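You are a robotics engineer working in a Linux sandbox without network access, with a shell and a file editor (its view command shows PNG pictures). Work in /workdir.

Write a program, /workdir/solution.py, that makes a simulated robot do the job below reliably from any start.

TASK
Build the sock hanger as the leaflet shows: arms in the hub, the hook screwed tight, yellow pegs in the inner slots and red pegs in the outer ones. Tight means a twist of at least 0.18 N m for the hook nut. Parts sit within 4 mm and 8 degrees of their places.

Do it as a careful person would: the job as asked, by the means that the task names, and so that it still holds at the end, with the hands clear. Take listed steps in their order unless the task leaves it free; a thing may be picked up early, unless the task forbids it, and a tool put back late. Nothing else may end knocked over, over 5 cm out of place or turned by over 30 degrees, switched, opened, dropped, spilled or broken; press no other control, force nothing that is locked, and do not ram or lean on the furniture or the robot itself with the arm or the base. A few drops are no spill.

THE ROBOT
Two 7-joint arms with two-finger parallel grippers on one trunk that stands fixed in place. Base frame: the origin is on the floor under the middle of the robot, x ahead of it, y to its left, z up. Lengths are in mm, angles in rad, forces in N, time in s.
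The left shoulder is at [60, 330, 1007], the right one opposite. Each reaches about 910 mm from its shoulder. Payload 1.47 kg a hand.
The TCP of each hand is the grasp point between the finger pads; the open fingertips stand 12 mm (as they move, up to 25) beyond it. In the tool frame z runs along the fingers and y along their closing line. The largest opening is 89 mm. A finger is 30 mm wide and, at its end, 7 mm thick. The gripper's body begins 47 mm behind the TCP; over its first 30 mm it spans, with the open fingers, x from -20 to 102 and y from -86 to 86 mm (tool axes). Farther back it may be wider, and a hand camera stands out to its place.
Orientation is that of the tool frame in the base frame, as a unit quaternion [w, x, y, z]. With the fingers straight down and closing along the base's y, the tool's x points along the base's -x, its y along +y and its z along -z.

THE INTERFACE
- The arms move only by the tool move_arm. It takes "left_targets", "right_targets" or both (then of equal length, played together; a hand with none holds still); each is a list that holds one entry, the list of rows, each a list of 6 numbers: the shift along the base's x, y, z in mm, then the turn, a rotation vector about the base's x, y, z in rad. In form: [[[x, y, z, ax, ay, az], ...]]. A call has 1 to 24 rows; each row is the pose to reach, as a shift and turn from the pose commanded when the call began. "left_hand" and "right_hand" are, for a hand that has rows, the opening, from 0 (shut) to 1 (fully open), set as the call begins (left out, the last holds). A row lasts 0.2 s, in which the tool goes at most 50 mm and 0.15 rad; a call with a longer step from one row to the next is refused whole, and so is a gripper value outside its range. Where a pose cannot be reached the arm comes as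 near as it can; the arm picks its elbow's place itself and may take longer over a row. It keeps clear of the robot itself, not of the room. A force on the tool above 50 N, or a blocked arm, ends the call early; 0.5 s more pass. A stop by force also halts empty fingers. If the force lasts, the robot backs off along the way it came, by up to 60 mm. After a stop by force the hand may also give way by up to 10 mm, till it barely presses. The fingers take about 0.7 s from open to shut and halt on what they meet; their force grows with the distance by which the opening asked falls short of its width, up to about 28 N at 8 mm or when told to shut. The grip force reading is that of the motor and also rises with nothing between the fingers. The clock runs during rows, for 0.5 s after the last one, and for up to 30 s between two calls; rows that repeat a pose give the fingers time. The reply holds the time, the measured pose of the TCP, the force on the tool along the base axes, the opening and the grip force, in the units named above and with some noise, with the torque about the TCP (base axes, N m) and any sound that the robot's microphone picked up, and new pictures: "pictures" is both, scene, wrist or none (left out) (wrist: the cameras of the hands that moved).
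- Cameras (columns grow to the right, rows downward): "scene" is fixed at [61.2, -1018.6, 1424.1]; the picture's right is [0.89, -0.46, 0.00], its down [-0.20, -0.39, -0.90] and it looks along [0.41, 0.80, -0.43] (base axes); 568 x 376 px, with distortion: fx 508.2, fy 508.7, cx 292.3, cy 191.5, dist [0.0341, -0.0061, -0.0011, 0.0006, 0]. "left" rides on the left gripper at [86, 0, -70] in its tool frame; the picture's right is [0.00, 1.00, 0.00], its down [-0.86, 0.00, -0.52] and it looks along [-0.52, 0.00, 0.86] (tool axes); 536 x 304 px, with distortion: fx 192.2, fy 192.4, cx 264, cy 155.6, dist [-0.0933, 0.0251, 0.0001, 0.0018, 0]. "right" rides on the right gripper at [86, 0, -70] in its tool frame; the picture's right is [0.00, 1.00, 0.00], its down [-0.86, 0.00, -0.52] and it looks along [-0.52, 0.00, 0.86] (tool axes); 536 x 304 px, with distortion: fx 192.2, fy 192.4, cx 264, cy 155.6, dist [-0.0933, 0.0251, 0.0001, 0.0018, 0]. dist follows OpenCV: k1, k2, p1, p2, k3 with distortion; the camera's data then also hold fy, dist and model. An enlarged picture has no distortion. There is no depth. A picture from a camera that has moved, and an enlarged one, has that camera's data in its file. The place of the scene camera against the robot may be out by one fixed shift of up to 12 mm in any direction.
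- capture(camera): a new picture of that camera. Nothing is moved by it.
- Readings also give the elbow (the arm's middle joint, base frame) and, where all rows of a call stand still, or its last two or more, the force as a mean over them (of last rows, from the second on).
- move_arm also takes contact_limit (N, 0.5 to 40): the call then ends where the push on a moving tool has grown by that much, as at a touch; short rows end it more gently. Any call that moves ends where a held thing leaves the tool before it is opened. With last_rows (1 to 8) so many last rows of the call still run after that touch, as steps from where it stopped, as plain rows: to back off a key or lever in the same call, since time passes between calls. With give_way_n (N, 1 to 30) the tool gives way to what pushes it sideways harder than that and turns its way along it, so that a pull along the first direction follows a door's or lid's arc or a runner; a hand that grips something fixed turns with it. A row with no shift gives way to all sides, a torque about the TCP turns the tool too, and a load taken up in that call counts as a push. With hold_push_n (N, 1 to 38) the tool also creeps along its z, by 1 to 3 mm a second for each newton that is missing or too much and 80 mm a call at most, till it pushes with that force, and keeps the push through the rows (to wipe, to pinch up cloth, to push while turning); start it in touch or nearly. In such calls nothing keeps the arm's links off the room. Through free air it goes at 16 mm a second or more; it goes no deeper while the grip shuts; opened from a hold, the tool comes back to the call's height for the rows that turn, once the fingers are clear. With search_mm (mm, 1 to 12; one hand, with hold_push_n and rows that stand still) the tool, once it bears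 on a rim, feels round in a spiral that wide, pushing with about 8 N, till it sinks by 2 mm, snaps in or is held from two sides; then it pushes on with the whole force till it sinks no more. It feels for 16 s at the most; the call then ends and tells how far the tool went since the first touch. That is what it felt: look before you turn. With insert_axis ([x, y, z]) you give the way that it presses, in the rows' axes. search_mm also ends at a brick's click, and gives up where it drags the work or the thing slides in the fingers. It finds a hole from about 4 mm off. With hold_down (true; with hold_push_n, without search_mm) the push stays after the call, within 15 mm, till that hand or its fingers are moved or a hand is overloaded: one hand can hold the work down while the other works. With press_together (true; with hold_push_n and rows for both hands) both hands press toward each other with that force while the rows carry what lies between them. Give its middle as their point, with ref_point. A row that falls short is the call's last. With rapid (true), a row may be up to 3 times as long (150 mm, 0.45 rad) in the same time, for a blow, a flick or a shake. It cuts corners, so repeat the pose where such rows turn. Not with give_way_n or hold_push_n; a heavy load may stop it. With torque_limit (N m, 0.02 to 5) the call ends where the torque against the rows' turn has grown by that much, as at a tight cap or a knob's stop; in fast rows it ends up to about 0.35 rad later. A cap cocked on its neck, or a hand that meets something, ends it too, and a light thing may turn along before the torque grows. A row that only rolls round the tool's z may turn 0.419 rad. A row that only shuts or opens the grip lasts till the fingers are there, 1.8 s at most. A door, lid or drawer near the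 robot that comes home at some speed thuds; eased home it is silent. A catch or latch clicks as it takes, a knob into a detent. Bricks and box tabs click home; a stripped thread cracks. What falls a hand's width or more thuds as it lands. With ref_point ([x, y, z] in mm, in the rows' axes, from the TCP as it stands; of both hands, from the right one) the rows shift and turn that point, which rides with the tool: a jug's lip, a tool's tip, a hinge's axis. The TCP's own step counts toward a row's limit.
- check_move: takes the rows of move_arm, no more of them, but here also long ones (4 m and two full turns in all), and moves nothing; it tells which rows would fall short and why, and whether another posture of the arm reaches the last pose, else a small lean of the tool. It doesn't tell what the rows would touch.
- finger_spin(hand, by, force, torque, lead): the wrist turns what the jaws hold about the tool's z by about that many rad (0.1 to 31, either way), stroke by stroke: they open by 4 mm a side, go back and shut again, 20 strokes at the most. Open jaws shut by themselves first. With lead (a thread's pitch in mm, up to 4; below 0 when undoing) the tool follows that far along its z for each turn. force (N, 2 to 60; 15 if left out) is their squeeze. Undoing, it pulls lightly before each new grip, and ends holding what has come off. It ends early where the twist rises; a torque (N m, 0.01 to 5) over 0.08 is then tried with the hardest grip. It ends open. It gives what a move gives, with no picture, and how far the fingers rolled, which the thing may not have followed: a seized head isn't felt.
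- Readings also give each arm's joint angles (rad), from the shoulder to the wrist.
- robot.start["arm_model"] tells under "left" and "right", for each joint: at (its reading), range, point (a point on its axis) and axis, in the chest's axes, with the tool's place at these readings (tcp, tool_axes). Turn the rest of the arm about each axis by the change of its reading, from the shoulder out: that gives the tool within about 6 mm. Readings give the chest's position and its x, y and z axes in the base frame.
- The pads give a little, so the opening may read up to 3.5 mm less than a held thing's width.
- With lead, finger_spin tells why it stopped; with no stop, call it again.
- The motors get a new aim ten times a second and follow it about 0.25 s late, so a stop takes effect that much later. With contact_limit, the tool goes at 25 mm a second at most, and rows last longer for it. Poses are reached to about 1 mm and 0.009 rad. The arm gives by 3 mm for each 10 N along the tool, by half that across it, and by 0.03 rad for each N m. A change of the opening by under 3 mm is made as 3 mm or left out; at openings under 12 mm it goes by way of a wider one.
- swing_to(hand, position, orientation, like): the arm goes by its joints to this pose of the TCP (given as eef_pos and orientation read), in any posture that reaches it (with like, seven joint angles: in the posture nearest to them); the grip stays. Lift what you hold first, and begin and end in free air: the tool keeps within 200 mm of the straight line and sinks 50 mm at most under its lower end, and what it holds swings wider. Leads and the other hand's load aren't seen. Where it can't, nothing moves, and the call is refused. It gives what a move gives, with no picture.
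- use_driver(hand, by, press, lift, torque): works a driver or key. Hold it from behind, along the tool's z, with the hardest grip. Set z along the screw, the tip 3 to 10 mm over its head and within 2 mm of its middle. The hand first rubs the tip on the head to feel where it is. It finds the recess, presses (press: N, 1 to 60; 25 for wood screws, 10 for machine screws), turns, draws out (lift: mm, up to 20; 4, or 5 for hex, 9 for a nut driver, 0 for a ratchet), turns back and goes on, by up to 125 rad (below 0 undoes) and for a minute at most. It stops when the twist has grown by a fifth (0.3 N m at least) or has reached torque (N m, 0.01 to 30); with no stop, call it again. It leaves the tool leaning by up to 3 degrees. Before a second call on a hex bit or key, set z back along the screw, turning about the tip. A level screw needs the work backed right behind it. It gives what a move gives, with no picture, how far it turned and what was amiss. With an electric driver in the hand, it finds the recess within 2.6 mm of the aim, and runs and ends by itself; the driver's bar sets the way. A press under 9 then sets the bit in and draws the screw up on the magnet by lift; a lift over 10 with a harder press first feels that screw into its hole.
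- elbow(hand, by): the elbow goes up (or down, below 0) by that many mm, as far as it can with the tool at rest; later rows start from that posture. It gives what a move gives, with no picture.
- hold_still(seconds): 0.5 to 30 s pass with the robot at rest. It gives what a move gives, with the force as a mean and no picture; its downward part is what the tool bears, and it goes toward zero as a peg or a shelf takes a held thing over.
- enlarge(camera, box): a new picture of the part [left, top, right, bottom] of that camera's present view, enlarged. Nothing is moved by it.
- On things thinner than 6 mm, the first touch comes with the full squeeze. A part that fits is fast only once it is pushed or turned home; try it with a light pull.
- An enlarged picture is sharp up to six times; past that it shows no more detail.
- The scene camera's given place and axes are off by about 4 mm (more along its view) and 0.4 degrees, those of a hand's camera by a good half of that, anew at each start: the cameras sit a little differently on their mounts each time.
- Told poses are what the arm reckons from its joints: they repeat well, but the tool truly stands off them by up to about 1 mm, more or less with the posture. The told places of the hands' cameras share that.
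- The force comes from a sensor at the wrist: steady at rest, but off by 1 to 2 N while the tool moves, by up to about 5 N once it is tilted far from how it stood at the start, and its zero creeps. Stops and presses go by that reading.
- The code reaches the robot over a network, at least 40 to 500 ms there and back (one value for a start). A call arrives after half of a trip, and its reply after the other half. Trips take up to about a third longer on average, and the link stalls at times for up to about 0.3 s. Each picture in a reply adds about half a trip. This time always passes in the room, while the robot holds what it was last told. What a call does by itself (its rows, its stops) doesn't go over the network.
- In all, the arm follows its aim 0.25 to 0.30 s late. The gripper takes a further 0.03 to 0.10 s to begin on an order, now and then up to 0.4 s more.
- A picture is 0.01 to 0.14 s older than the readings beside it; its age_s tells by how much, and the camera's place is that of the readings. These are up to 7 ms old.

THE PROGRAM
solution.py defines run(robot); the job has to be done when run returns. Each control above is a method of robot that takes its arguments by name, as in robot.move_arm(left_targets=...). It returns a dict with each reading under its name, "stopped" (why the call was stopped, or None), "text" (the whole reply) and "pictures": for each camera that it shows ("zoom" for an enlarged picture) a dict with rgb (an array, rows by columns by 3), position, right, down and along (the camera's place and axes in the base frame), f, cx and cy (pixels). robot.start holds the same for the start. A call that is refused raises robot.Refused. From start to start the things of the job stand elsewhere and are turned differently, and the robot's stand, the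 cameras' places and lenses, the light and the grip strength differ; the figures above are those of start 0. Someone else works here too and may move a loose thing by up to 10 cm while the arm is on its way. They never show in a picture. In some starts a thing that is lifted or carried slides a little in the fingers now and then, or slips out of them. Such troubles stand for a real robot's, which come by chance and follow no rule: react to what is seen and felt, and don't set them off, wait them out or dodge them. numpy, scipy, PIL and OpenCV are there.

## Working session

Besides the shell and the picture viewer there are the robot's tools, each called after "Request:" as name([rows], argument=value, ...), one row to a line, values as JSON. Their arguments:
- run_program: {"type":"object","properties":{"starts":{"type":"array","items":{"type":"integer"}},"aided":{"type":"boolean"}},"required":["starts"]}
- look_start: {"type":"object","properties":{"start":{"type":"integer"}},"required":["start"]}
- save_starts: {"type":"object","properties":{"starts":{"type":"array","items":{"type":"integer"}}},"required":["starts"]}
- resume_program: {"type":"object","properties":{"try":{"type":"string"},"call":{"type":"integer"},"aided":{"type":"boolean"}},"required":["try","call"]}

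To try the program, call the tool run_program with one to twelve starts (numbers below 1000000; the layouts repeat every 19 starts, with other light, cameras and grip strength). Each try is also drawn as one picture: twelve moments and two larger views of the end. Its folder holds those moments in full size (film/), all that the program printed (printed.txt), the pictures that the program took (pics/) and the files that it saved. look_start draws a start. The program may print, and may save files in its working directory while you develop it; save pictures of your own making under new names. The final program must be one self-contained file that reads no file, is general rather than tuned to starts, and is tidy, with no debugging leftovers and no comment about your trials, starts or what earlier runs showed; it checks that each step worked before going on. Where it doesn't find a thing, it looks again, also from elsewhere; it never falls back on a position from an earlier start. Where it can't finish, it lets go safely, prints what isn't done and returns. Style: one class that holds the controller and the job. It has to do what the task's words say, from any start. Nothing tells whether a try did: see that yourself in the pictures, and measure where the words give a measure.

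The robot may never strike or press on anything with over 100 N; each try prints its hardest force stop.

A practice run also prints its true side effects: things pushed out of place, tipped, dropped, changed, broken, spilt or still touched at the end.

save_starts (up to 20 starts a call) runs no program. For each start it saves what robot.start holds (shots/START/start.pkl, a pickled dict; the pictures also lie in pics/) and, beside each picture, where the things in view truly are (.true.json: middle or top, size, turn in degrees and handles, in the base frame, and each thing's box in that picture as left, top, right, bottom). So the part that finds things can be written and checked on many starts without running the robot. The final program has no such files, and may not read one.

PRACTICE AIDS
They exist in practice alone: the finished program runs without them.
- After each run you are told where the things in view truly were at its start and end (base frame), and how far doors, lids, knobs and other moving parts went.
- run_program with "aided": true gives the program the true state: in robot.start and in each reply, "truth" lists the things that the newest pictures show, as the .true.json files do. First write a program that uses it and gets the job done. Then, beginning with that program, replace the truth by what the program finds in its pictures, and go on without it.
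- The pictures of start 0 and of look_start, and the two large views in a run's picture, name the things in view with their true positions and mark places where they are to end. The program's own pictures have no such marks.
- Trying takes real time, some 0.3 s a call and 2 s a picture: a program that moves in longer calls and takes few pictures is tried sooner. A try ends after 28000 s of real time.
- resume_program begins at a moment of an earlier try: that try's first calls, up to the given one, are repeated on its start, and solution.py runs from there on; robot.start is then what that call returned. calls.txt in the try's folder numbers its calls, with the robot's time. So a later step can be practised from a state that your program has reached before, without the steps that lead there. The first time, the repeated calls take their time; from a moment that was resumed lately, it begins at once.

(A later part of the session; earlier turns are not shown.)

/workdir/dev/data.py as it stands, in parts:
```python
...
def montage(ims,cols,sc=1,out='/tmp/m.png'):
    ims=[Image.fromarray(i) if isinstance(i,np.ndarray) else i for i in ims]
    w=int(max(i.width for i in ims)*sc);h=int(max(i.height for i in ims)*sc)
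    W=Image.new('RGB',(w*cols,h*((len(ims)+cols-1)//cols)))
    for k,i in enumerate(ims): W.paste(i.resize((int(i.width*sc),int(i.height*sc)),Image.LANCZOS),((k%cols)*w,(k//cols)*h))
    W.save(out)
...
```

Request:
run_program(starts=[1001,1002,1003,1004,1005,1006,1007,1008,1009,1010,1011,1012], aided=false)

```text
start 1001: the program ran to its end; ended at 1354 s after 681 calls; force stops 0; side effects: none; picture: runs/035_start1001/film.png
truly, at the start (base frame, mm): sock hanger hub middle [468.0, 208.0, 798.0], turned -133.0 degrees; hanger arm middle [322.0, 522.0, 757.0], turned 113.0 degrees; hanger peg middle [331.0, -94.0, 784.0], turned -95.0 degrees; hanger peg middle [340.0, 10.0, 784.0], turned -95.0 degrees; hanger arm middle [397.0, 647.0, 755.0], turned 76.0 degrees; hanger peg middle [401.0, -152.0, 784.0], turned -95.0 degrees; hanger peg middle [326.0, -146.0, 784.0], turned -95.0 degrees; hanger arm middle [448.0, 519.0, 758.0], turned -88.0 degrees; hanger peg middle [410.0, -49.0, 784.0], turned -95.0 degrees; hanger peg middle [405.0, -100.0, 784.0], turned -95.0 degrees; hanger arm middle [509.0, 556.0, 755.0], turned 112.0 degrees; hanger peg middle [335.0, -42.0, 784.0], turned -95.0 degrees; hanger peg middle [414.0, 3.0, 784.0], turned -95.0 degrees; hook nut middle [556.0, 10.0, 773.0], turned 72.0 degrees; hanger peg board middle [423.0, -76.0, 758.0], turned -95.0 degrees; yellow plug middle [624.0, -117.0, 754.0], turned -90.0 degrees
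truly, at the end (base frame, mm): sock hanger hub middle [472.0, 207.0, 798.0], turned -132.0 degrees; hanger arm middle [419.0, 257.0, 835.0], turned 138.0 degrees; hanger peg middle [525.0, 159.0, 821.0], turned -43.0 degrees; hanger peg middle [558.0, 130.0, 821.0], turned -43.0 degrees; hanger arm middle [526.0, 158.0, 835.0], turned -42.0 degrees; hanger peg middle [521.0, 259.0, 821.0], turned 47.0 degrees; hanger peg middle [552.0, 292.0, 821.0], turned 46.0 degrees; hanger arm middle [522.0, 260.0, 835.0], turned 47.0 degrees; hanger peg middle [425.0, 154.0, 821.0], turned -131.0 degrees; hanger peg middle [387.0, 285.0, 821.0], turned 137.0 degrees; hanger arm middle [424.0, 152.0, 835.0], turned -131.0 degrees; hanger peg middle [419.0, 255.0, 821.0], turned 138.0 degrees; hanger peg middle [396.0, 121.0, 821.0], turned -132.0 degrees; hook nut middle [472.0, 207.0, 887.0], turned 42.0 degrees; hanger arm board middle [426.0, 570.0, 748.0], turned -90.0 degrees
The sock hanger is built.

start 1002: the program ran to its end; ended at 1209 s after 746 calls; force stops 0; side effects: none; picture: runs/035_start1002/film.png
truly, at the start (base frame, mm): sock hanger hub middle [491.0, 281.0, 798.0], turned -145.0 degrees; hanger arm middle [320.0, 508.0, 758.0], turned -93.0 degrees; hanger peg middle [327.0, -118.0, 784.0], turned -91.0 degrees; hanger peg middle [329.0, -14.0, 784.0], turned -91.0 degrees; hanger arm middle [411.0, 396.0, 755.0], turned 16.0 degrees; hanger peg middle [401.0, -171.0, 784.0], turned -91.0 degrees; hanger peg middle [326.0, -170.0, 784.0], turned -91.0 degrees; hanger arm middle [398.0, 488.0, 758.0], turned -111.0 degrees; hanger peg middle [403.0, -67.0, 784.0], turned -91.0 degrees; hanger peg middle [402.0,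 -119.0, 784.0], turned -91.0 degrees; hanger arm middle [519.0, 426.0, 755.0], turned 114.0 degrees; hanger peg middle [328.0, -66.0, 784.0], turned -91.0 degrees; hanger peg middle [404.0, -15.0, 784.0], turned -91.0 degrees; hook nut middle [507.0, -173.0, 773.0], turned 150.0 degrees; hanger peg board middle [417.0, -93.0, 758.0], turned -91.0 degrees; yellow plug middle [624.0, -117.0, 754.0], turned -90.0 degrees
truly, at the end (base frame, mm): sock hanger hub middle [492.0, 279.0, 798.0], turned -143.0 degrees; hanger arm middle [536.0, 221.0, 835.0], turned -53.0 degrees; hanger peg middle [435.0, 237.0, 821.0], turned -143.0 degrees; hanger peg middle [400.0, 210.0, 821.0], turned -143.0 degrees; hanger arm middle [551.0, 323.0, 835.0], turned 37.0 degrees; hanger peg middle [449.0, 337.0, 821.0], turned 127.0 degrees; hanger peg middle [562.0, 187.0, 821.0], turned -53.0 degrees; hanger arm middle [434.0, 236.0, 835.0], turned -143.0 degrees; hanger peg middle [549.0, 322.0, 821.0], turned 37.0 degrees; hanger peg middle [424.0, 372.0, 821.0], turned 125.0 degrees; hanger arm middle [449.0, 338.0, 835.0], turned 127.0 degrees; hanger peg middle [535.0, 223.0, 821.0], turned -53.0 degrees; hanger peg middle [585.0, 348.0, 821.0], turned 37.0 degrees; hook nut middle [492.0, 279.0, 887.0], turned 32.0 degrees; hanger arm board middle [420.0, 505.0, 748.0], turned -93.0 degrees
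Setback 1: the fingers did not close well on the arm
Setback 2: the arm has to be looked for
The sock hanger is built.

start 1003: the program ran to its end; ended at 1261 s after 702 calls; force stops 0; side effects: none; picture: runs/035_start1003/film.png
truly, at the start (base frame, mm): sock hanger hub middle [503.0, 219.0, 798.0], turned -70.0 degrees; hanger arm middle [415.0, 399.0, 753.0], turned -17.0 degrees; hanger peg middle [379.0, -122.0, 784.0], turned -92.0 degrees; hanger peg middle [384.0, -18.0, 784.0], turned -92.0 degrees; hanger arm middle [356.0, 580.0, 755.0], turned 123.0 degrees; hanger peg middle [452.0, -177.0, 784.0], turned -92.0 degrees; hanger peg middle [377.0, -174.0, 784.0], turned -92.0 degrees; hanger arm middle [590.0, 535.0, 755.0], turned 96.0 degrees; hanger peg middle [456.0, -74.0, 784.0], turned -92.0 degrees; hanger peg middle [454.0, -125.0, 784.0], turned -92.0 degrees; hanger arm middle [526.0, 548.0, 755.0], turned -89.0 degrees; hanger peg middle [381.0, -70.0, 784.0], turned -92.0 degrees; hanger peg middle [458.0, -22.0, 784.0], turned -92.0 degrees; hook nut middle [594.0, 63.0, 756.0], turned 94.0 degrees; hanger peg board middle [470.0, -100.0, 758.0], turned -92.0 degrees; yellow plug middle [674.0, -159.0, 754.0], turned -90.0 degrees
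truly, at the end (base frame, mm): sock hanger hub middle [503.0, 217.0, 798.0], turned -68.0 degrees; hanger arm middle [571.0, 245.0, 835.0], turned 23.0 degrees; hanger peg middle [436.0, 190.0, 821.0], turned -158.0 degrees; hanger peg middle [396.0, 173.0, 821.0], turned -158.0 degrees; hanger arm middle [531.0, 149.0, 835.0], turned -68.0 degrees; hanger peg middle [569.0, 244.0, 821.0], turned 23.0 degrees; hanger peg middle [460.0, 325.0, 821.0], turned -68.0 degrees; hanger arm middle [476.0, 285.0, 835.0], turned 112.0 degrees; hanger peg middle [476.0, 284.0, 821.0], turned 111.0 degrees; hanger peg middle [547.0, 109.0, 821.0], turned -68.0 degrees; hanger arm middle [436.0, 189.0, 835.0], turned -158.0 degrees; hanger peg middle [530.0, 151.0, 821.0], turned -68.0 degrees; hanger peg middle [609.0, 261.0, 821.0], turned 22.0 degrees; hook nut middle [503.0, 217.0, 887.0], turned 17.0 degrees; hanger arm board middle [463.0, 518.0, 748.0], turned -89.0 degrees
The sock hanger is built.

start 1004: the program ran to its end; ended at 1332 s after 683 calls; force stops 0; side effects: none; picture: runs/035_start1004/film.png
truly, at the start (base frame, mm): sock hanger hub middle [527.0, 149.0, 798.0], turned -70.0 degrees; hanger arm middle [332.0, 352.0, 749.0], turned 97.0 degrees; hanger peg middle [375.0, -198.0, 784.0], turned -97.0 degrees; hanger peg middle [387.0, -95.0, 784.0], turned -97.0 degrees; hanger arm middle [608.0, 367.0, 752.0], turned 6.0 degrees; hanger peg middle [443.0, -258.0, 784.0], turned -97.0 degrees; hanger peg middle [369.0, -250.0, 784.0], turned -97.0 degrees; hanger arm middle [369.0, 516.0, 754.0], turned -159.0 degrees; hanger peg middle [455.0, -155.0, 784.0], turned -97.0 degrees; hanger peg middle [449.0, -207.0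, 784.0], turned -97.0 degrees; hanger arm middle [518.0, 386.0, 758.0], turned 93.0 degrees; hanger peg middle [381.0, -146.0, 784.0], turned -97.0 degrees; hanger peg middle [461.0, -103.0, 784.0], turned -97.0 degrees; hook nut middle [576.0, -89.0, 771.0], turned 97.0 degrees; hanger peg board middle [467.0, -182.0, 758.0], turned -97.0 degrees; yellow plug middle [674.0, -209.0, 754.0], turned -90.0 degrees
truly, at the end (base frame, mm): sock hanger hub middle [529.0, 151.0, 798.0], turned -71.0 degrees; hanger arm middle [460.0, 128.0, 835.0], turned -161.0 degrees; hanger peg middle [506.0, 219.0, 821.0], turned 110.0 degrees; hanger peg middle [420.0, 114.0, 821.0], turned -161.0 degrees; hanger arm middle [598.0, 175.0, 835.0], turned 19.0 degrees; hanger peg middle [462.0, 129.0, 821.0], turned -162.0 degrees; hanger peg middle [492.0, 261.0, 821.0], turned -71.0 degrees; hanger arm middle [553.0, 82.0, 835.0], turned -71.0 degrees; hanger peg middle [596.0, 175.0, 821.0], turned 19.0 degrees; hanger peg middle [567.0, 42.0, 821.0], turned 109.0 degrees; hanger arm middle [505.0, 220.0, 835.0], turned 109.0 degrees; hanger peg middle [553.0, 84.0, 821.0], turned -71.0 degrees; hanger peg middle [638.0, 189.0, 821.0], turned 19.0 degrees; hook nut middle [529.0, 151.0, 887.0], turned 14.0 degrees; hanger arm board middle [469.0, 471.0, 748.0], turned -88.0 degrees
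The sock hanger is built.

start 1005: the program ran to its end; ended at 2166 s after 1036 calls; force stops 0; side effects: none; picture: runs/035_start1005/film.png
truly, at the start (base frame, mm): sock hanger hub middle [627.0, 262.0, 798.0], turned 28.0 degrees; hanger arm middle [653.0, 542.0, 758.0], turned -174.0 degrees; hanger peg middle [487.0, -30.0, 784.0], turned -89.0 degrees; hanger peg middle [485.0, 74.0, 784.0], turned -89.0 degrees; hanger arm middle [589.0, 490.0, 755.0], turned -9.0 degrees; hanger peg middle [562.0, -81.0, 784.0], turned -89.0 degrees; hanger peg middle [487.0, -82.0, 784.0], turned -89.0 degrees; hanger arm middle [565.0, 664.0, 755.0], turned 96.0 degrees; hanger peg middle [561.0, 23.0, 784.0], turned -89.0 degrees; hanger peg middle [562.0, -29.0, 784.0], turned -89.0 degrees; hanger arm middle [670.0, 632.0, 755.0], turned 125.0 degrees; hanger peg middle [486.0, 22.0, 784.0], turned -89.0 degrees; hanger peg middle [560.0, 75.0, 784.0], turned -89.0 degrees; hook nut middle [715.0, 43.0, 768.0], turned 33.0 degrees; hanger peg board middle [576.0, -3.0, 758.0], turned -89.0 degrees
truly, at the end (base frame, mm): sock hanger hub middle [626.0, 261.0, 798.0], turned 20.0 degrees; hanger arm middle [601.0, 329.0, 835.0], turned 110.0 degrees; hanger peg middle [511.0, 62.0, 757.0], turned -93.0 degrees; hanger peg middle [485.0, 74.0, 784.0], turned -89.0 degrees; hanger arm middle [694.0, 286.0, 835.0], turned 20.0 degrees; hanger peg middle [693.0, 286.0, 821.0], turned 20.0 degrees; hanger peg middle [487.0, -82.0, 784.0], turned -89.0 degrees; hanger arm middle [651.0, 192.0, 835.0], turned -70.0 degrees; hanger peg middle [651.0, 194.0, 821.0], turned -70.0 degrees; hanger peg middle [562.0, -29.0, 784.0], turned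 -89.0 degrees; hanger arm middle [557.0, 236.0, 835.0], turned -160.0 degrees; hanger peg middle [558.0, 236.0, 821.0], turned -160.0 degrees; hanger peg middle [560.0, 75.0, 784.0], turned -89.0 degrees; hook nut middle [626.0, 261.0, 887.0], turned 15.0 degrees
y to bring the yellow peg to its place
Setback 4: there is no way to bring the yellow peg to its place
Setback 5: there is no way to bring the yellow peg to its place
Setback 6: there is no way to bring the yellow peg to its place
Setback 7: there is no way to bring the yellow peg to its place
Setback 8: there is no way to bring the yellow peg to its place
Setback 9: there is no way to bring the yellow peg to its place
Setback 10: there is no way to bring the yellow peg to its place
Setback 11: there is no way to bring the yellow peg to its place
Setback 12: there is no way to bring the yellow peg to its place
Setback 13: there is no way to bring the yellow peg to its place
Setback 14: there is no way to bring the yellow peg to its place
Setback 15: there is no way to bring the yellow peg to its place
Setback 16: there is no way to bring the yellow peg to its place
Setback 17: there is no way to bring the yellow peg to its place
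Setback 18: there is no way to bring the yellow peg to its place
Setback 19: there is no way to bring the yellow peg to its place
Setback 20: there is no way to bring the yellow peg to its place
Setback 21: there is no way to bring the yellow peg to its place
Setback 22: there is no way to bring the yellow peg to its place
Setback 23: there is no way to bring the yellow peg to its place
Setback 24: there is no way to bring the yellow peg to its place
Setback 25: there is no way to bring the yellow peg to its place
Setback 26: there is no way to bring the yellow peg to its place
Setback 27: there is no way to bring the yellow peg to its place
Setback 28: there is no way to bring the yellow peg to its place
Setback 29: there is no way to bring the yellow peg to its place
Setback 30: there is no way to bring the yellow peg to its place
Setback 31: there is no way to bring the yellow peg to its place
Setback 32: there is no way to bring the yellow peg to its place
Setback 33: there is no way to bring the yellow peg to its place
Setback 34: there is no way to bring the yellow peg to its place
Setback 35: there is no way to bring the yellow peg to its place
Setback 36: there is no way to bring the yellow peg to its place
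Setback 37: there is no way to bring the yellow peg to its place
Setback 38: there is no way to bring the yellow peg to its place
Setback 39: there is no way to bring the yellow peg to its place
Setback 40: there is no way to bring the yellow peg to its place
Not done: 1 x yellow peg not mounted, 4 x red peg not mounted

start 1006: the program ran to its end; ended at 1517 s after 704 calls; force stops 0; side effects: none; picture: runs/035_start1006/film.png
truly, at the start (base frame, mm): sock hanger hub middle [655.0, 249.0, 798.0], turned -171.0 degrees; hanger arm middle [405.0, 449.0, 750.0], turned 97.0 degrees; hanger peg middle [480.0, -103.0, 784.0], turned -83.0 degrees; hanger peg middle [469.0, 0.0, 784.0], turned -83.0 degrees; hanger arm middle [550.0, 577.0, 755.0], turned -53.0 degrees; hanger peg middle [561.0, -146.0, 784.0], turned -83.0 degrees; hanger peg middle [486.0, -155.0, 784.0], turned -83.0 degrees; hanger arm middle [711.0, 480.0, 752.0], turned 49.0 degrees; hanger peg middle [549.0, -43.0, 784.0], turned -83.0 degrees; hanger peg middle [555.0, -94.0, 784.0], turned -83.0 degrees; hanger arm middle [616.0, 436.0, 756.0], turned -111.0 degrees; hanger peg middle [475.0, -51.0, 784.0], turned -83.0 degrees; hanger peg middle [543.0, 9.0, 784.0], turned -83.0 degrees; hook nut middle [670.0, -104.0, 773.0], turned 172.0 degrees; hanger peg board middle [567.0, -67.0, 758.0], turned -83.0 degrees
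truly, at the end (base frame, mm): sock hanger hub middle [655.0, 247.0, 798.0], turned -175.0 degrees; hanger arm middle [661.0, 175.0, 835.0], turned -85.0 degrees; hanger peg middle [726.0, 252.0, 821.0], turned -176.0 degrees; hanger peg middle [771.0, 256.0, 821.0], turned -176.0 degrees; hanger arm middle [728.0, 253.0, 835.0], turned 5.0 degrees; hanger peg middle [661.0, 176.0, 821.0], turned -85.0 degrees; hanger peg middle [665.0, 132.0, 821.0], turned -84.0 degrees; hanger arm middle [582.0, 241.0, 835.0], turned -175.0 degrees; hanger peg middle [649.0, 318.0, 821.0], turned 95.0 degrees; hanger peg middle [646.0, 362.0, 821.0], turned 95.0 degrees; hanger arm middle [649.0, 320.0, 835.0], turned 95.0 degrees; hanger peg middle [584.0, 242.0, 821.0], turned -175.0 degrees; hanger peg middle [540.0, 238.0, 821.0], turned 5.0 degrees; hook nut middle [655.0, 247.0, 887.0], turned 60.0 degrees
The sock hanger is built.

start 1007: the program ran to its end; ended at 1200 s after 732 calls; force stops 0; side effects: none; picture: runs/035_start1007/film.png
truly, at the start (base frame, mm): sock hanger hub middle [621.0, 136.0, 798.0], turned -176.0 degrees; hanger arm middle [493.0, 258.0, 750.0], turned 173.0 degrees; hanger peg middle [465.0, -267.0, 784.0], turned -88.0 degrees; hanger peg middle [462.0, -163.0, 784.0], turned -88.0 degrees; hanger arm middle [630.0, 477.0, 755.0], turned -97.0 degrees; hanger peg middle [542.0, -316.0, 784.0], turned -88.0 degrees; hanger peg middle [467.0, -319.0, 784.0], turned -88.0 degrees; hanger arm middle [575.0, 388.0, 758.0], turned -86.0 degrees; hanger peg middle [538.0, -212.0, 784.0], turned -88.0 degrees; hanger peg middle [540.0, -264.0, 784.0], turned -88.0 degrees; hanger arm middle [735.0, 337.0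, 754.0], turned 97.0 degrees; hanger peg middle [464.0, -215.0, 784.0], turned -88.0 degrees; hanger peg middle [537.0, -160.0, 784.0], turned -88.0 degrees; hook nut middle [724.0, -219.0, 765.0], turned -89.0 degrees; hanger arm board middle [565.0, 389.0, 748.0], turned -86.0 degrees; hanger peg board middle [554.0, -238.0, 758.0], turned -88.0 degrees
truly, at the end (base frame, mm): sock hanger hub middle [516.0, 47.0, 798.0], turned 162.0 degrees; hanger arm middle [585.0, 25.0, 835.0], turned -17.0 degrees; hanger peg middle [495.0, -21.0, 821.0], turned -107.0 degrees; hanger peg middle [551.0, 157.0, 821.0], turned 72.0 degrees; hanger arm middle [494.0, -23.0, 835.0], turned -107.0 degrees; hanger peg middle [584.0, 26.0, 821.0], turned -17.0 degrees; hanger peg middle [405.0, 83.0, 821.0], turned 162.0 degrees; hanger arm middle [538.0, 116.0, 835.0], turned 72.0 degrees; hanger peg middle [538.0, 115.0, 821.0], turned 72.0 degrees; hanger peg middle [482.0, -65.0, 821.0], turned -107.0 degrees; hanger arm middle [446.0, 69.0, 835.0], turned 162.0 degrees; hanger peg middle [448.0, 69.0, 821.0], turned 162.0 degrees; hanger peg middle [626.0, 12.0, 821.0], turned -17.0 degrees; hook nut middle [516.0, 47.0, 887.0], turned -22.0 degrees
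Setback 1: the left hand was stopped on its way: stopped (left hand): the held thing left the tool; the commanded pose is now the measured one
The sock hanger is built.

start 1008: the program ran to its end; ended at 1174 s after 660 calls; force stops 0; side effects: none; picture: runs/035_start1008/film.png
truly, at the start (base frame, mm): sock hanger hub middle [500.0, 298.0, 798.0], turned 27.0 degrees; hanger arm middle [368.0, 565.0, 758.0], turned -94.0 degrees; hanger peg middle [374.0, -8.0, 784.0], turned -93.0 degrees; hanger peg middle [380.0, 96.0, 784.0], turned -93.0 degrees; hanger arm middle [407.0, 536.0, 758.0], turned -88.0 degrees; hanger peg middle [446.0, -64.0, 784.0], turned -93.0 degrees; hanger peg middle [371.0, -60.0, 784.0], turned -93.0 degrees; hanger arm middle [498.0, 564.0, 755.0], turned -104.0 degrees; hanger peg middle [452.0, 40.0, 784.0], turned -93.0 degrees; hanger peg middle [449.0, -12.0, 784.0], turned -93.0 degrees; hanger arm middle [598.0, 520.0, 752.0], turned -34.0 degrees; hanger peg middle [377.0, 44.0, 784.0], turned -93.0 degrees; hanger peg middle [455.0, 92.0, 784.0], turned -93.0 degrees; hook nut middle [588.0, 65.0, 773.0], turned -26.0 degrees; hanger peg board middle [465.0, 13.0, 758.0], turned -93.0 degrees; yellow plug middle [674.0, -67.0, 754.0], turned -90.0 degrees
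truly, at the end (base frame, mm): sock hanger hub middle [500.0, 296.0, 798.0], turned 30.0 degrees; hanger arm middle [536.0, 232.0, 835.0], turned -60.0 degrees; hanger peg middle [561.0, 331.0, 821.0], turned 30.0 degrees; hanger peg middle [600.0, 353.0, 821.0], turned 30.0 degrees; hanger arm middle [464.0, 359.0, 835.0], turned 120.0 degrees; hanger peg middle [464.0, 358.0, 821.0], turned 120.0 degrees; hanger peg middle [400.0, 238.0, 821.0], turned -150.0 degrees; hanger arm middle [436.0, 259.0, 835.0], turned -150.0 degrees; hanger peg middle [438.0, 260.0, 821.0], turned 29.0 degrees; hanger peg middle [557.0, 196.0, 821.0], turned -60.0 degrees; hanger arm middle [563.0, 332.0, 835.0], turned 30.0 degrees; hanger peg middle [535.0, 234.0, 821.0], turned -60.0 degrees; hanger peg middle [442.0, 396.0, 821.0], turned 120.0 degrees; hook nut middle [500.0, 296.0, 887.0], turned 25.0 degrees; hanger arm board middle [468.0, 558.0, 748.0], turned -94.0 degrees
The sock hanger is built.

start 1009: the program ran to its end; ended at 1308 s after 738 calls; force stops 0; side effects: none; picture: runs/035_start1009/film.png
truly, at the start (base frame, mm): sock hanger hub middle [499.0, 168.0, 798.0], turned 37.0 degrees; hanger arm middle [317.0, 376.0, 758.0], turned -104.0 degrees; hanger peg middle [326.0, -236.0, 784.0], turned -97.0 degrees; hanger peg middle [337.0, -133.0, 784.0], turned -97.0 degrees; hanger arm middle [305.0, 517.0, 754.0], turned 82.0 degrees; hanger peg middle [394.0, -296.0, 784.0], turned -97.0 degrees; hanger peg middle [320.0, -288.0, 784.0], turned -97.0 degrees; hanger arm middle [450.0, 516.0, 755.0], turned -43.0 degrees; hanger peg middle [406.0, -193.0, 784.0], turned -97.0 degrees; hanger peg middle [400.0, -245.0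, 784.0], turned -97.0 degrees; hanger arm middle [566.0, 303.0, 748.0], turned 46.0 degrees; hanger peg middle [332.0, -185.0, 784.0], turned -97.0 degrees; hanger peg middle [412.0, -141.0, 784.0], turned -97.0 degrees; hook nut middle [522.0, -170.0, 773.0], turned 15.0 degrees; red plug middle [624.0, -343.0, 754.0], turned -90.0 degrees; red plug middle [624.0, -301.0, 754.0], turned -90.0 degrees
truly, at the end (base frame, mm): sock hanger hub middle [500.0, 168.0, 798.0], turned 41.0 degrees; hanger arm middle [453.0, 224.0, 835.0], turned 130.0 degrees; hanger peg middle [453.0, 222.0, 821.0], turned 130.0 degrees; hanger peg middle [412.0, 93.0, 821.0], turned -140.0 degrees; hanger arm middle [548.0, 113.0, 835.0], turned -49.0 degrees; hanger peg middle [547.0, 114.0, 821.0], turned -49.0 degrees; hanger peg middle [588.0, 243.0, 821.0], turned 40.0 degrees; hanger arm middle [445.0, 121.0, 835.0], turned -139.0 degrees; hanger peg middle [555.0, 214.0, 821.0], turned 40.0 degrees; hanger peg middle [576.0, 81.0, 821.0], turned 130.0 degrees; hanger arm middle [556.0, 215.0, 835.0], turned 40.0 degrees; hanger peg middle [446.0, 122.0, 821.0], turned -139.0 degrees; hanger peg middle [425.0, 257.0, 821.0], turned -49.0 degrees; hook nut middle [500.0, 168.0, 887.0], turned 35.0 degrees; hanger arm board middle [422.0, 419.0, 748.0], turned -95.0 degrees
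Setback 1: the arm is no longer where it was
Setback 2: the arm has to be looked for
The sock hanger is built.

start 1010: the program ran to its end; ended at 1357 s after 824 calls; force stops 0; side effects: none; picture: runs/035_start1010/film.png
truly, at the start (base frame, mm): sock hanger hub middle [727.0, 146.0, 798.0], turned 71.0 degrees; hanger arm middle [571.0, 517.0, 755.0], turned -65.0 degrees; hanger peg middle [540.0, -125.0, 784.0], turned -89.0 degrees; hanger peg middle [538.0, -21.0, 784.0], turned -89.0 degrees; hanger arm middle [579.0, 374.0, 757.0], turned -81.0 degrees; hanger peg middle [616.0, -175.0, 784.0], turned -89.0 degrees; hanger peg middle [541.0, -177.0, 784.0], turned -89.0 degrees; hanger arm middle [698.0, 404.0, 756.0], turned -43.0 degrees; hanger peg middle [614.0, -71.0, 784.0], turned -89.0 degrees; hanger peg middle [615.0, -123.0, 784.0], turned -89.0 degrees; hanger arm middle [720.0, 529.0, 755.0], turned 136.0 degrees; hanger peg middle [539.0, -73.0, 784.0], turned -89.0 degrees; hanger peg middle [613.0, -19.0, 784.0], turned -89.0 degrees; hook nut middle [739.0, -47.0, 771.0], turned -2.0 degrees; hanger peg board middle [630.0, -97.0, 758.0], turned -89.0 degrees
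truly, at the end (base frame, mm): sock hanger hub middle [524.0, 168.0, 798.0], turned 68.0 degrees; hanger arm middle [497.0, 101.0, 835.0], turned -112.0 degrees; hanger peg middle [551.0, 236.0, 821.0], turned 69.0 degrees; hanger peg middle [631.0, 126.0, 821.0], turned -22.0 degrees; hanger arm middle [551.0, 236.0, 835.0], turned 69.0 degrees; hanger peg middle [497.0, 102.0, 821.0], turned -112.0 degrees; hanger peg middle [481.0, 61.0, 821.0], turned -111.0 degrees; hanger arm middle [456.0, 196.0, 835.0], turned 158.0 degrees; hanger peg middle [458.0, 195.0, 821.0], turned 158.0 degrees; hanger peg middle [417.0, 211.0, 821.0], turned 158.0 degrees; hanger arm middle [592.0, 141.0, 835.0], turned -22.0 degrees; hanger peg middle [591.0, 142.0, 821.0], turned -22.0 degrees; hanger peg middle [567.0, 276.0, 821.0], turned 69.0 degrees; hook nut middle [524.0, 168.0, 887.0], turned 63.0 degrees
Setback 1: the hub is not where it was seen
Setback 2: the fingers did not close well on the hook nut
Setback 3: the fingers did not close well on the hook nut
Setback 4: the fingers did not close well on the hook nut
The sock hanger is built.

start 1011: the program ran to its end; ended at 1262 s after 688 calls; force stops 0; side effects: none; picture: runs/035_start1011/film.png
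truly, at the start (base frame, mm): sock hanger hub middle [411.0, 187.0, 798.0], turned 154.0 degrees; hanger arm middle [291.0, 561.0, 753.0], turned -165.0 degrees; hanger peg middle [336.0, -167.0, 784.0], turned -86.0 degrees; hanger peg middle [328.0, -63.0, 784.0], turned -86.0 degrees; hanger arm middle [332.0, 353.0, 753.0], turned -139.0 degrees; hanger peg middle [415.0, -213.0, 784.0], turned -86.0 degrees; hanger peg middle [340.0, -218.0, 784.0], turned -86.0 degrees; hanger arm middle [468.0, 494.0, 755.0], turned 92.0 degrees; hanger peg middle [407.0, -109.0, 784.0], turned -86.0 degrees; hanger peg middle [411.0, -161.0, 784.0], turned -86.0 degrees; hanger arm middle [530.0, 461.0, 755.0], turned -85.0 degrees; hanger peg middle [332.0, -115.0, 784.0], turned -86.0 degrees; hanger peg middle [403.0, -57.0, 784.0], turned -86.0 degrees; hook nut middle [495.0, -221.0, 773.0], turned 75.0 degrees; hanger peg board middle [424.0, -134.0, 758.0], turned -86.0 degrees; yellow plug middle [624.0, -209.0, 754.0], turned -90.0 degrees
truly, at the end (base frame, mm): sock hanger hub middle [408.0, 181.0, 798.0], turned 154.0 degrees; hanger arm middle [474.0, 149.0, 835.0], turned -26.0 degrees; hanger peg middle [472.0, 150.0, 821.0], turned -26.0 degrees; hanger peg middle [357.0, 76.0, 821.0], turned -116.0 degrees; hanger arm middle [342.0, 212.0, 835.0], turned 154.0 degrees; hanger peg middle [439.0, 245.0, 821.0], turned 64.0 degrees; hanger peg middle [457.0, 285.0, 821.0], turned 65.0 degrees; hanger arm middle [376.0, 115.0, 835.0], turned -116.0 degrees; hanger peg middle [376.0, 116.0, 821.0], turned 64.0 degrees; hanger peg middle [304.0, 231.0, 821.0], turned 154.0 degrees; hanger arm middle [440.0, 246.0, 835.0], turned 65.0 degrees; hanger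 peg middle [344.0, 212.0, 821.0], turned 154.0 degrees; hanger peg middle [513.0, 131.0, 821.0], turned -26.0 degrees; hook nut middle [408.0, 181.0, 887.0], turned 59.0 degrees; hanger arm board middle [412.0, 476.0, 748.0], turned -85.0 degrees
The sock hanger is built.

start 1012: the program ran to its end; ended at 1346 s after 820 calls; force stops 0; side effects: none; picture: runs/035_start1012/film.png
truly, at the start (base frame, mm): sock hanger hub middle [660.0, 143.0, 798.0], turned 151.0 degrees; hanger arm middle [473.0, 304.0, 752.0], turned -150.0 degrees; hanger peg middle [486.0, -247.0, 784.0], turned -91.0 degrees; hanger peg middle [488.0, -143.0, 784.0], turned -91.0 degrees; hanger arm middle [646.0, 383.0, 756.0], turned 167.0 degrees; hanger peg middle [561.0, -301.0, 784.0], turned -91.0 degrees; hanger peg middle [486.0, -299.0, 784.0], turned -91.0 degrees; hanger arm middle [418.0, 449.0, 751.0], turned -91.0 degrees; hanger peg middle [562.0, -197.0, 784.0], turned -91.0 degrees; hanger peg middle [561.0, -249.0, 784.0], turned -91.0 degrees; hanger arm middle [676.0, 511.0, 755.0], turned 46.0 degrees; hanger peg middle [487.0, -195.0, 784.0], turned -91.0 degrees; hanger peg middle [563.0, -145.0, 784.0], turned -91.0 degrees; hook nut middle [609.0, -127.0, 773.0], turned 103.0 degrees; hanger peg board middle [577.0, -223.0, 758.0], turned -91.0 degrees; hanger arm board middle [580.0, 425.0, 748.0], turned -90.0 degrees
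truly, at the end (base frame, mm): sock hanger hub middle [505.0, 52.0, 798.0], turned 149.0 degrees; hanger arm middle [543.0, 115.0, 835.0], turned 59.0 degrees; hanger peg middle [541.0, 114.0, 821.0], turned 60.0 degrees; hanger peg middle [564.0, 152.0, 821.0], turned 58.0 degrees; hanger arm middle [442.0, 90.0, 835.0], turned 149.0 degrees; hanger peg middle [444.0, 89.0, 821.0], turned 149.0 degrees; hanger peg middle [405.0, 112.0, 821.0], turned 149.0 degrees; hanger arm middle [467.0, -10.0, 835.0], turned -121.0 degrees; hanger peg middle [566.0, 16.0, 821.0], turned -30.0 degrees; hanger peg middle [445.0, -47.0, 821.0], turned -121.0 degrees; hanger arm middle [568.0, 15.0, 835.0], turned -30.0 degrees; hanger peg middle [468.0, -9.0, 821.0], turned -121.0 degrees; hanger peg middle [605.0, -6.0, 821.0], turned -30.0 degrees; hook nut middle [505.0, 52.0, 887.0], turned 55.0 degrees
Setback 1: the hub is not where it was seen
Setback 2: the arm did not come along
Setback 3: the arm has to be looked for
The sock hanger is built.
```

```bash
cd /workdir; cp solution.py dev/solution_035.py; cd runs/035_start1005; head -5 printed.txt; ls; ls pics | wc -l; ls pics | tail -3; grep -n -i "stopped\|left the" calls.txt | cut -c1-160 | tail -8; sed -n 1,3p calls.txt | cut -c1-200
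```

```text
Setback 1: the right hand was stopped on its way: stopped (right hand): the held thing left the tool; the commanded pose is now the measured one
Setback 2: the left hand was stopped on its way: stopped (left hand): the held thing left the tool; the commanded pose is now the measured one
Setback 3: there is no way to bring the yellow peg to its place
Setback 4: there is no way to bring the yellow peg to its place
Setback 5: there is no way to bring the yellow peg to its place
calls.txt
film
film.png
pics
printed.txt
solution.py
600
993_zoom.png
996_zoom.json
996_zoom.png
1 2.2 s swing_to
2 4.3 s swing_to
3 5.2 s move_arm
```

View /workdir/runs/035_start1005/film.png

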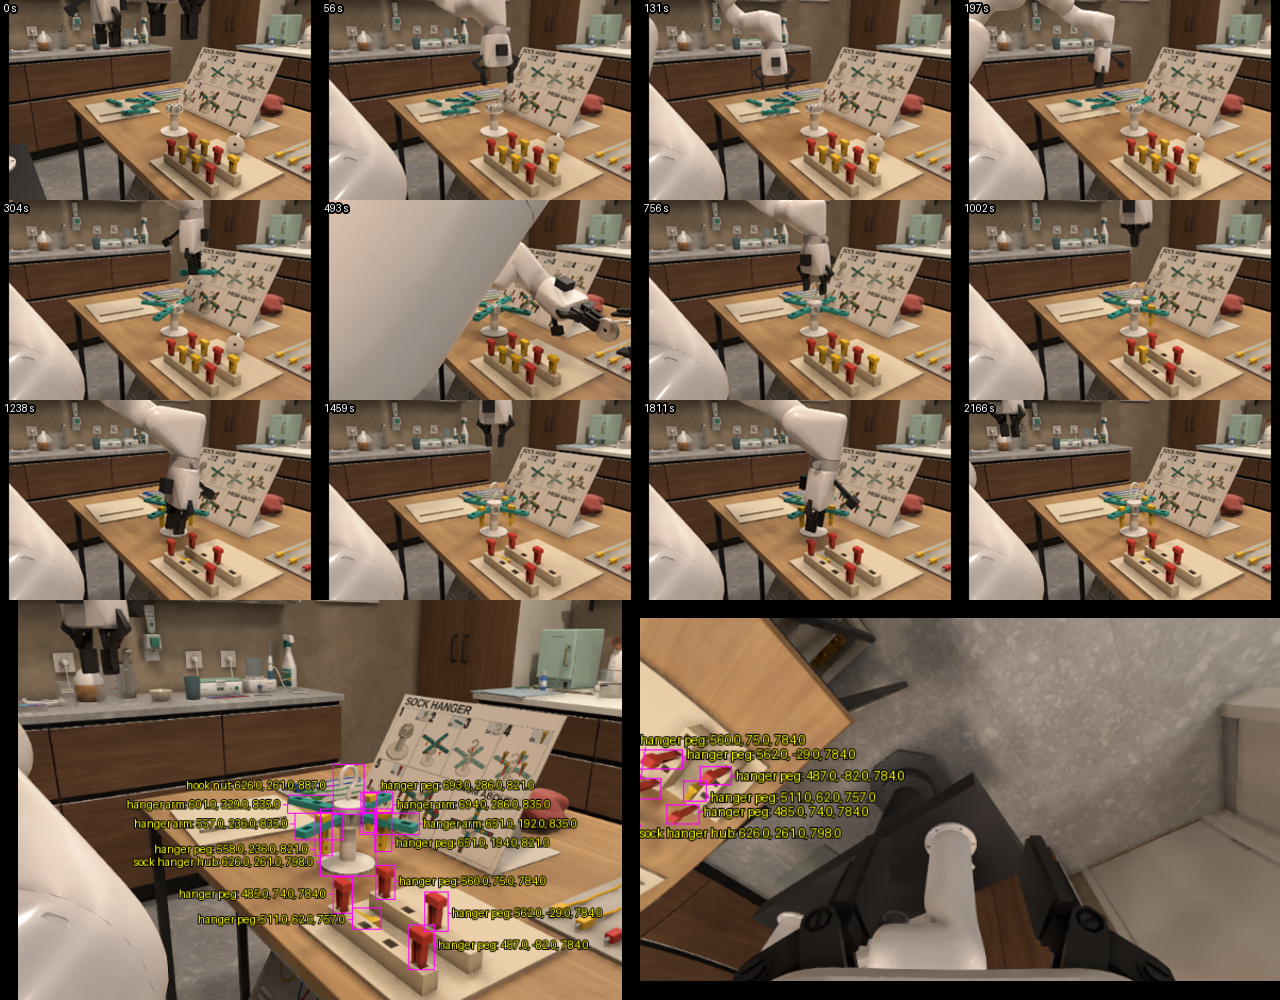

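```bash
cd /workdir/runs/035_start1005; ls pics/*.png | sed 's/pics.//; s/_zoom.png//' | sort -n | tail -175 | head -30 | tr '\n' ' '; echo; ls pics/*.png | sed 's/pics.//; s/_zoom.png//' | sort -n | tail -4 | tr '\n' ' '; cd /workdir/dev; PYTHONPATH=.:$PYTHONPATH python - <<'E'
from data import *
fs=sorted(glob.glob('/workdir/runs/035_start1005/pics/*_zoom.png'),key=lambda f:int(f.split('/')[-1].split('_')[0]))
montage([Image.open(f).convert('RGB') for f in fs[-2:]+fs[-10:-8]],2,0.8)
E
```

```text
551 552 557 560 561 569 573 581 585 587 592 595 599 602 605 608 612 615 618 621 625 629 632 635 637 638 643 646 647 650 
1089 1092 1095 1098 
```

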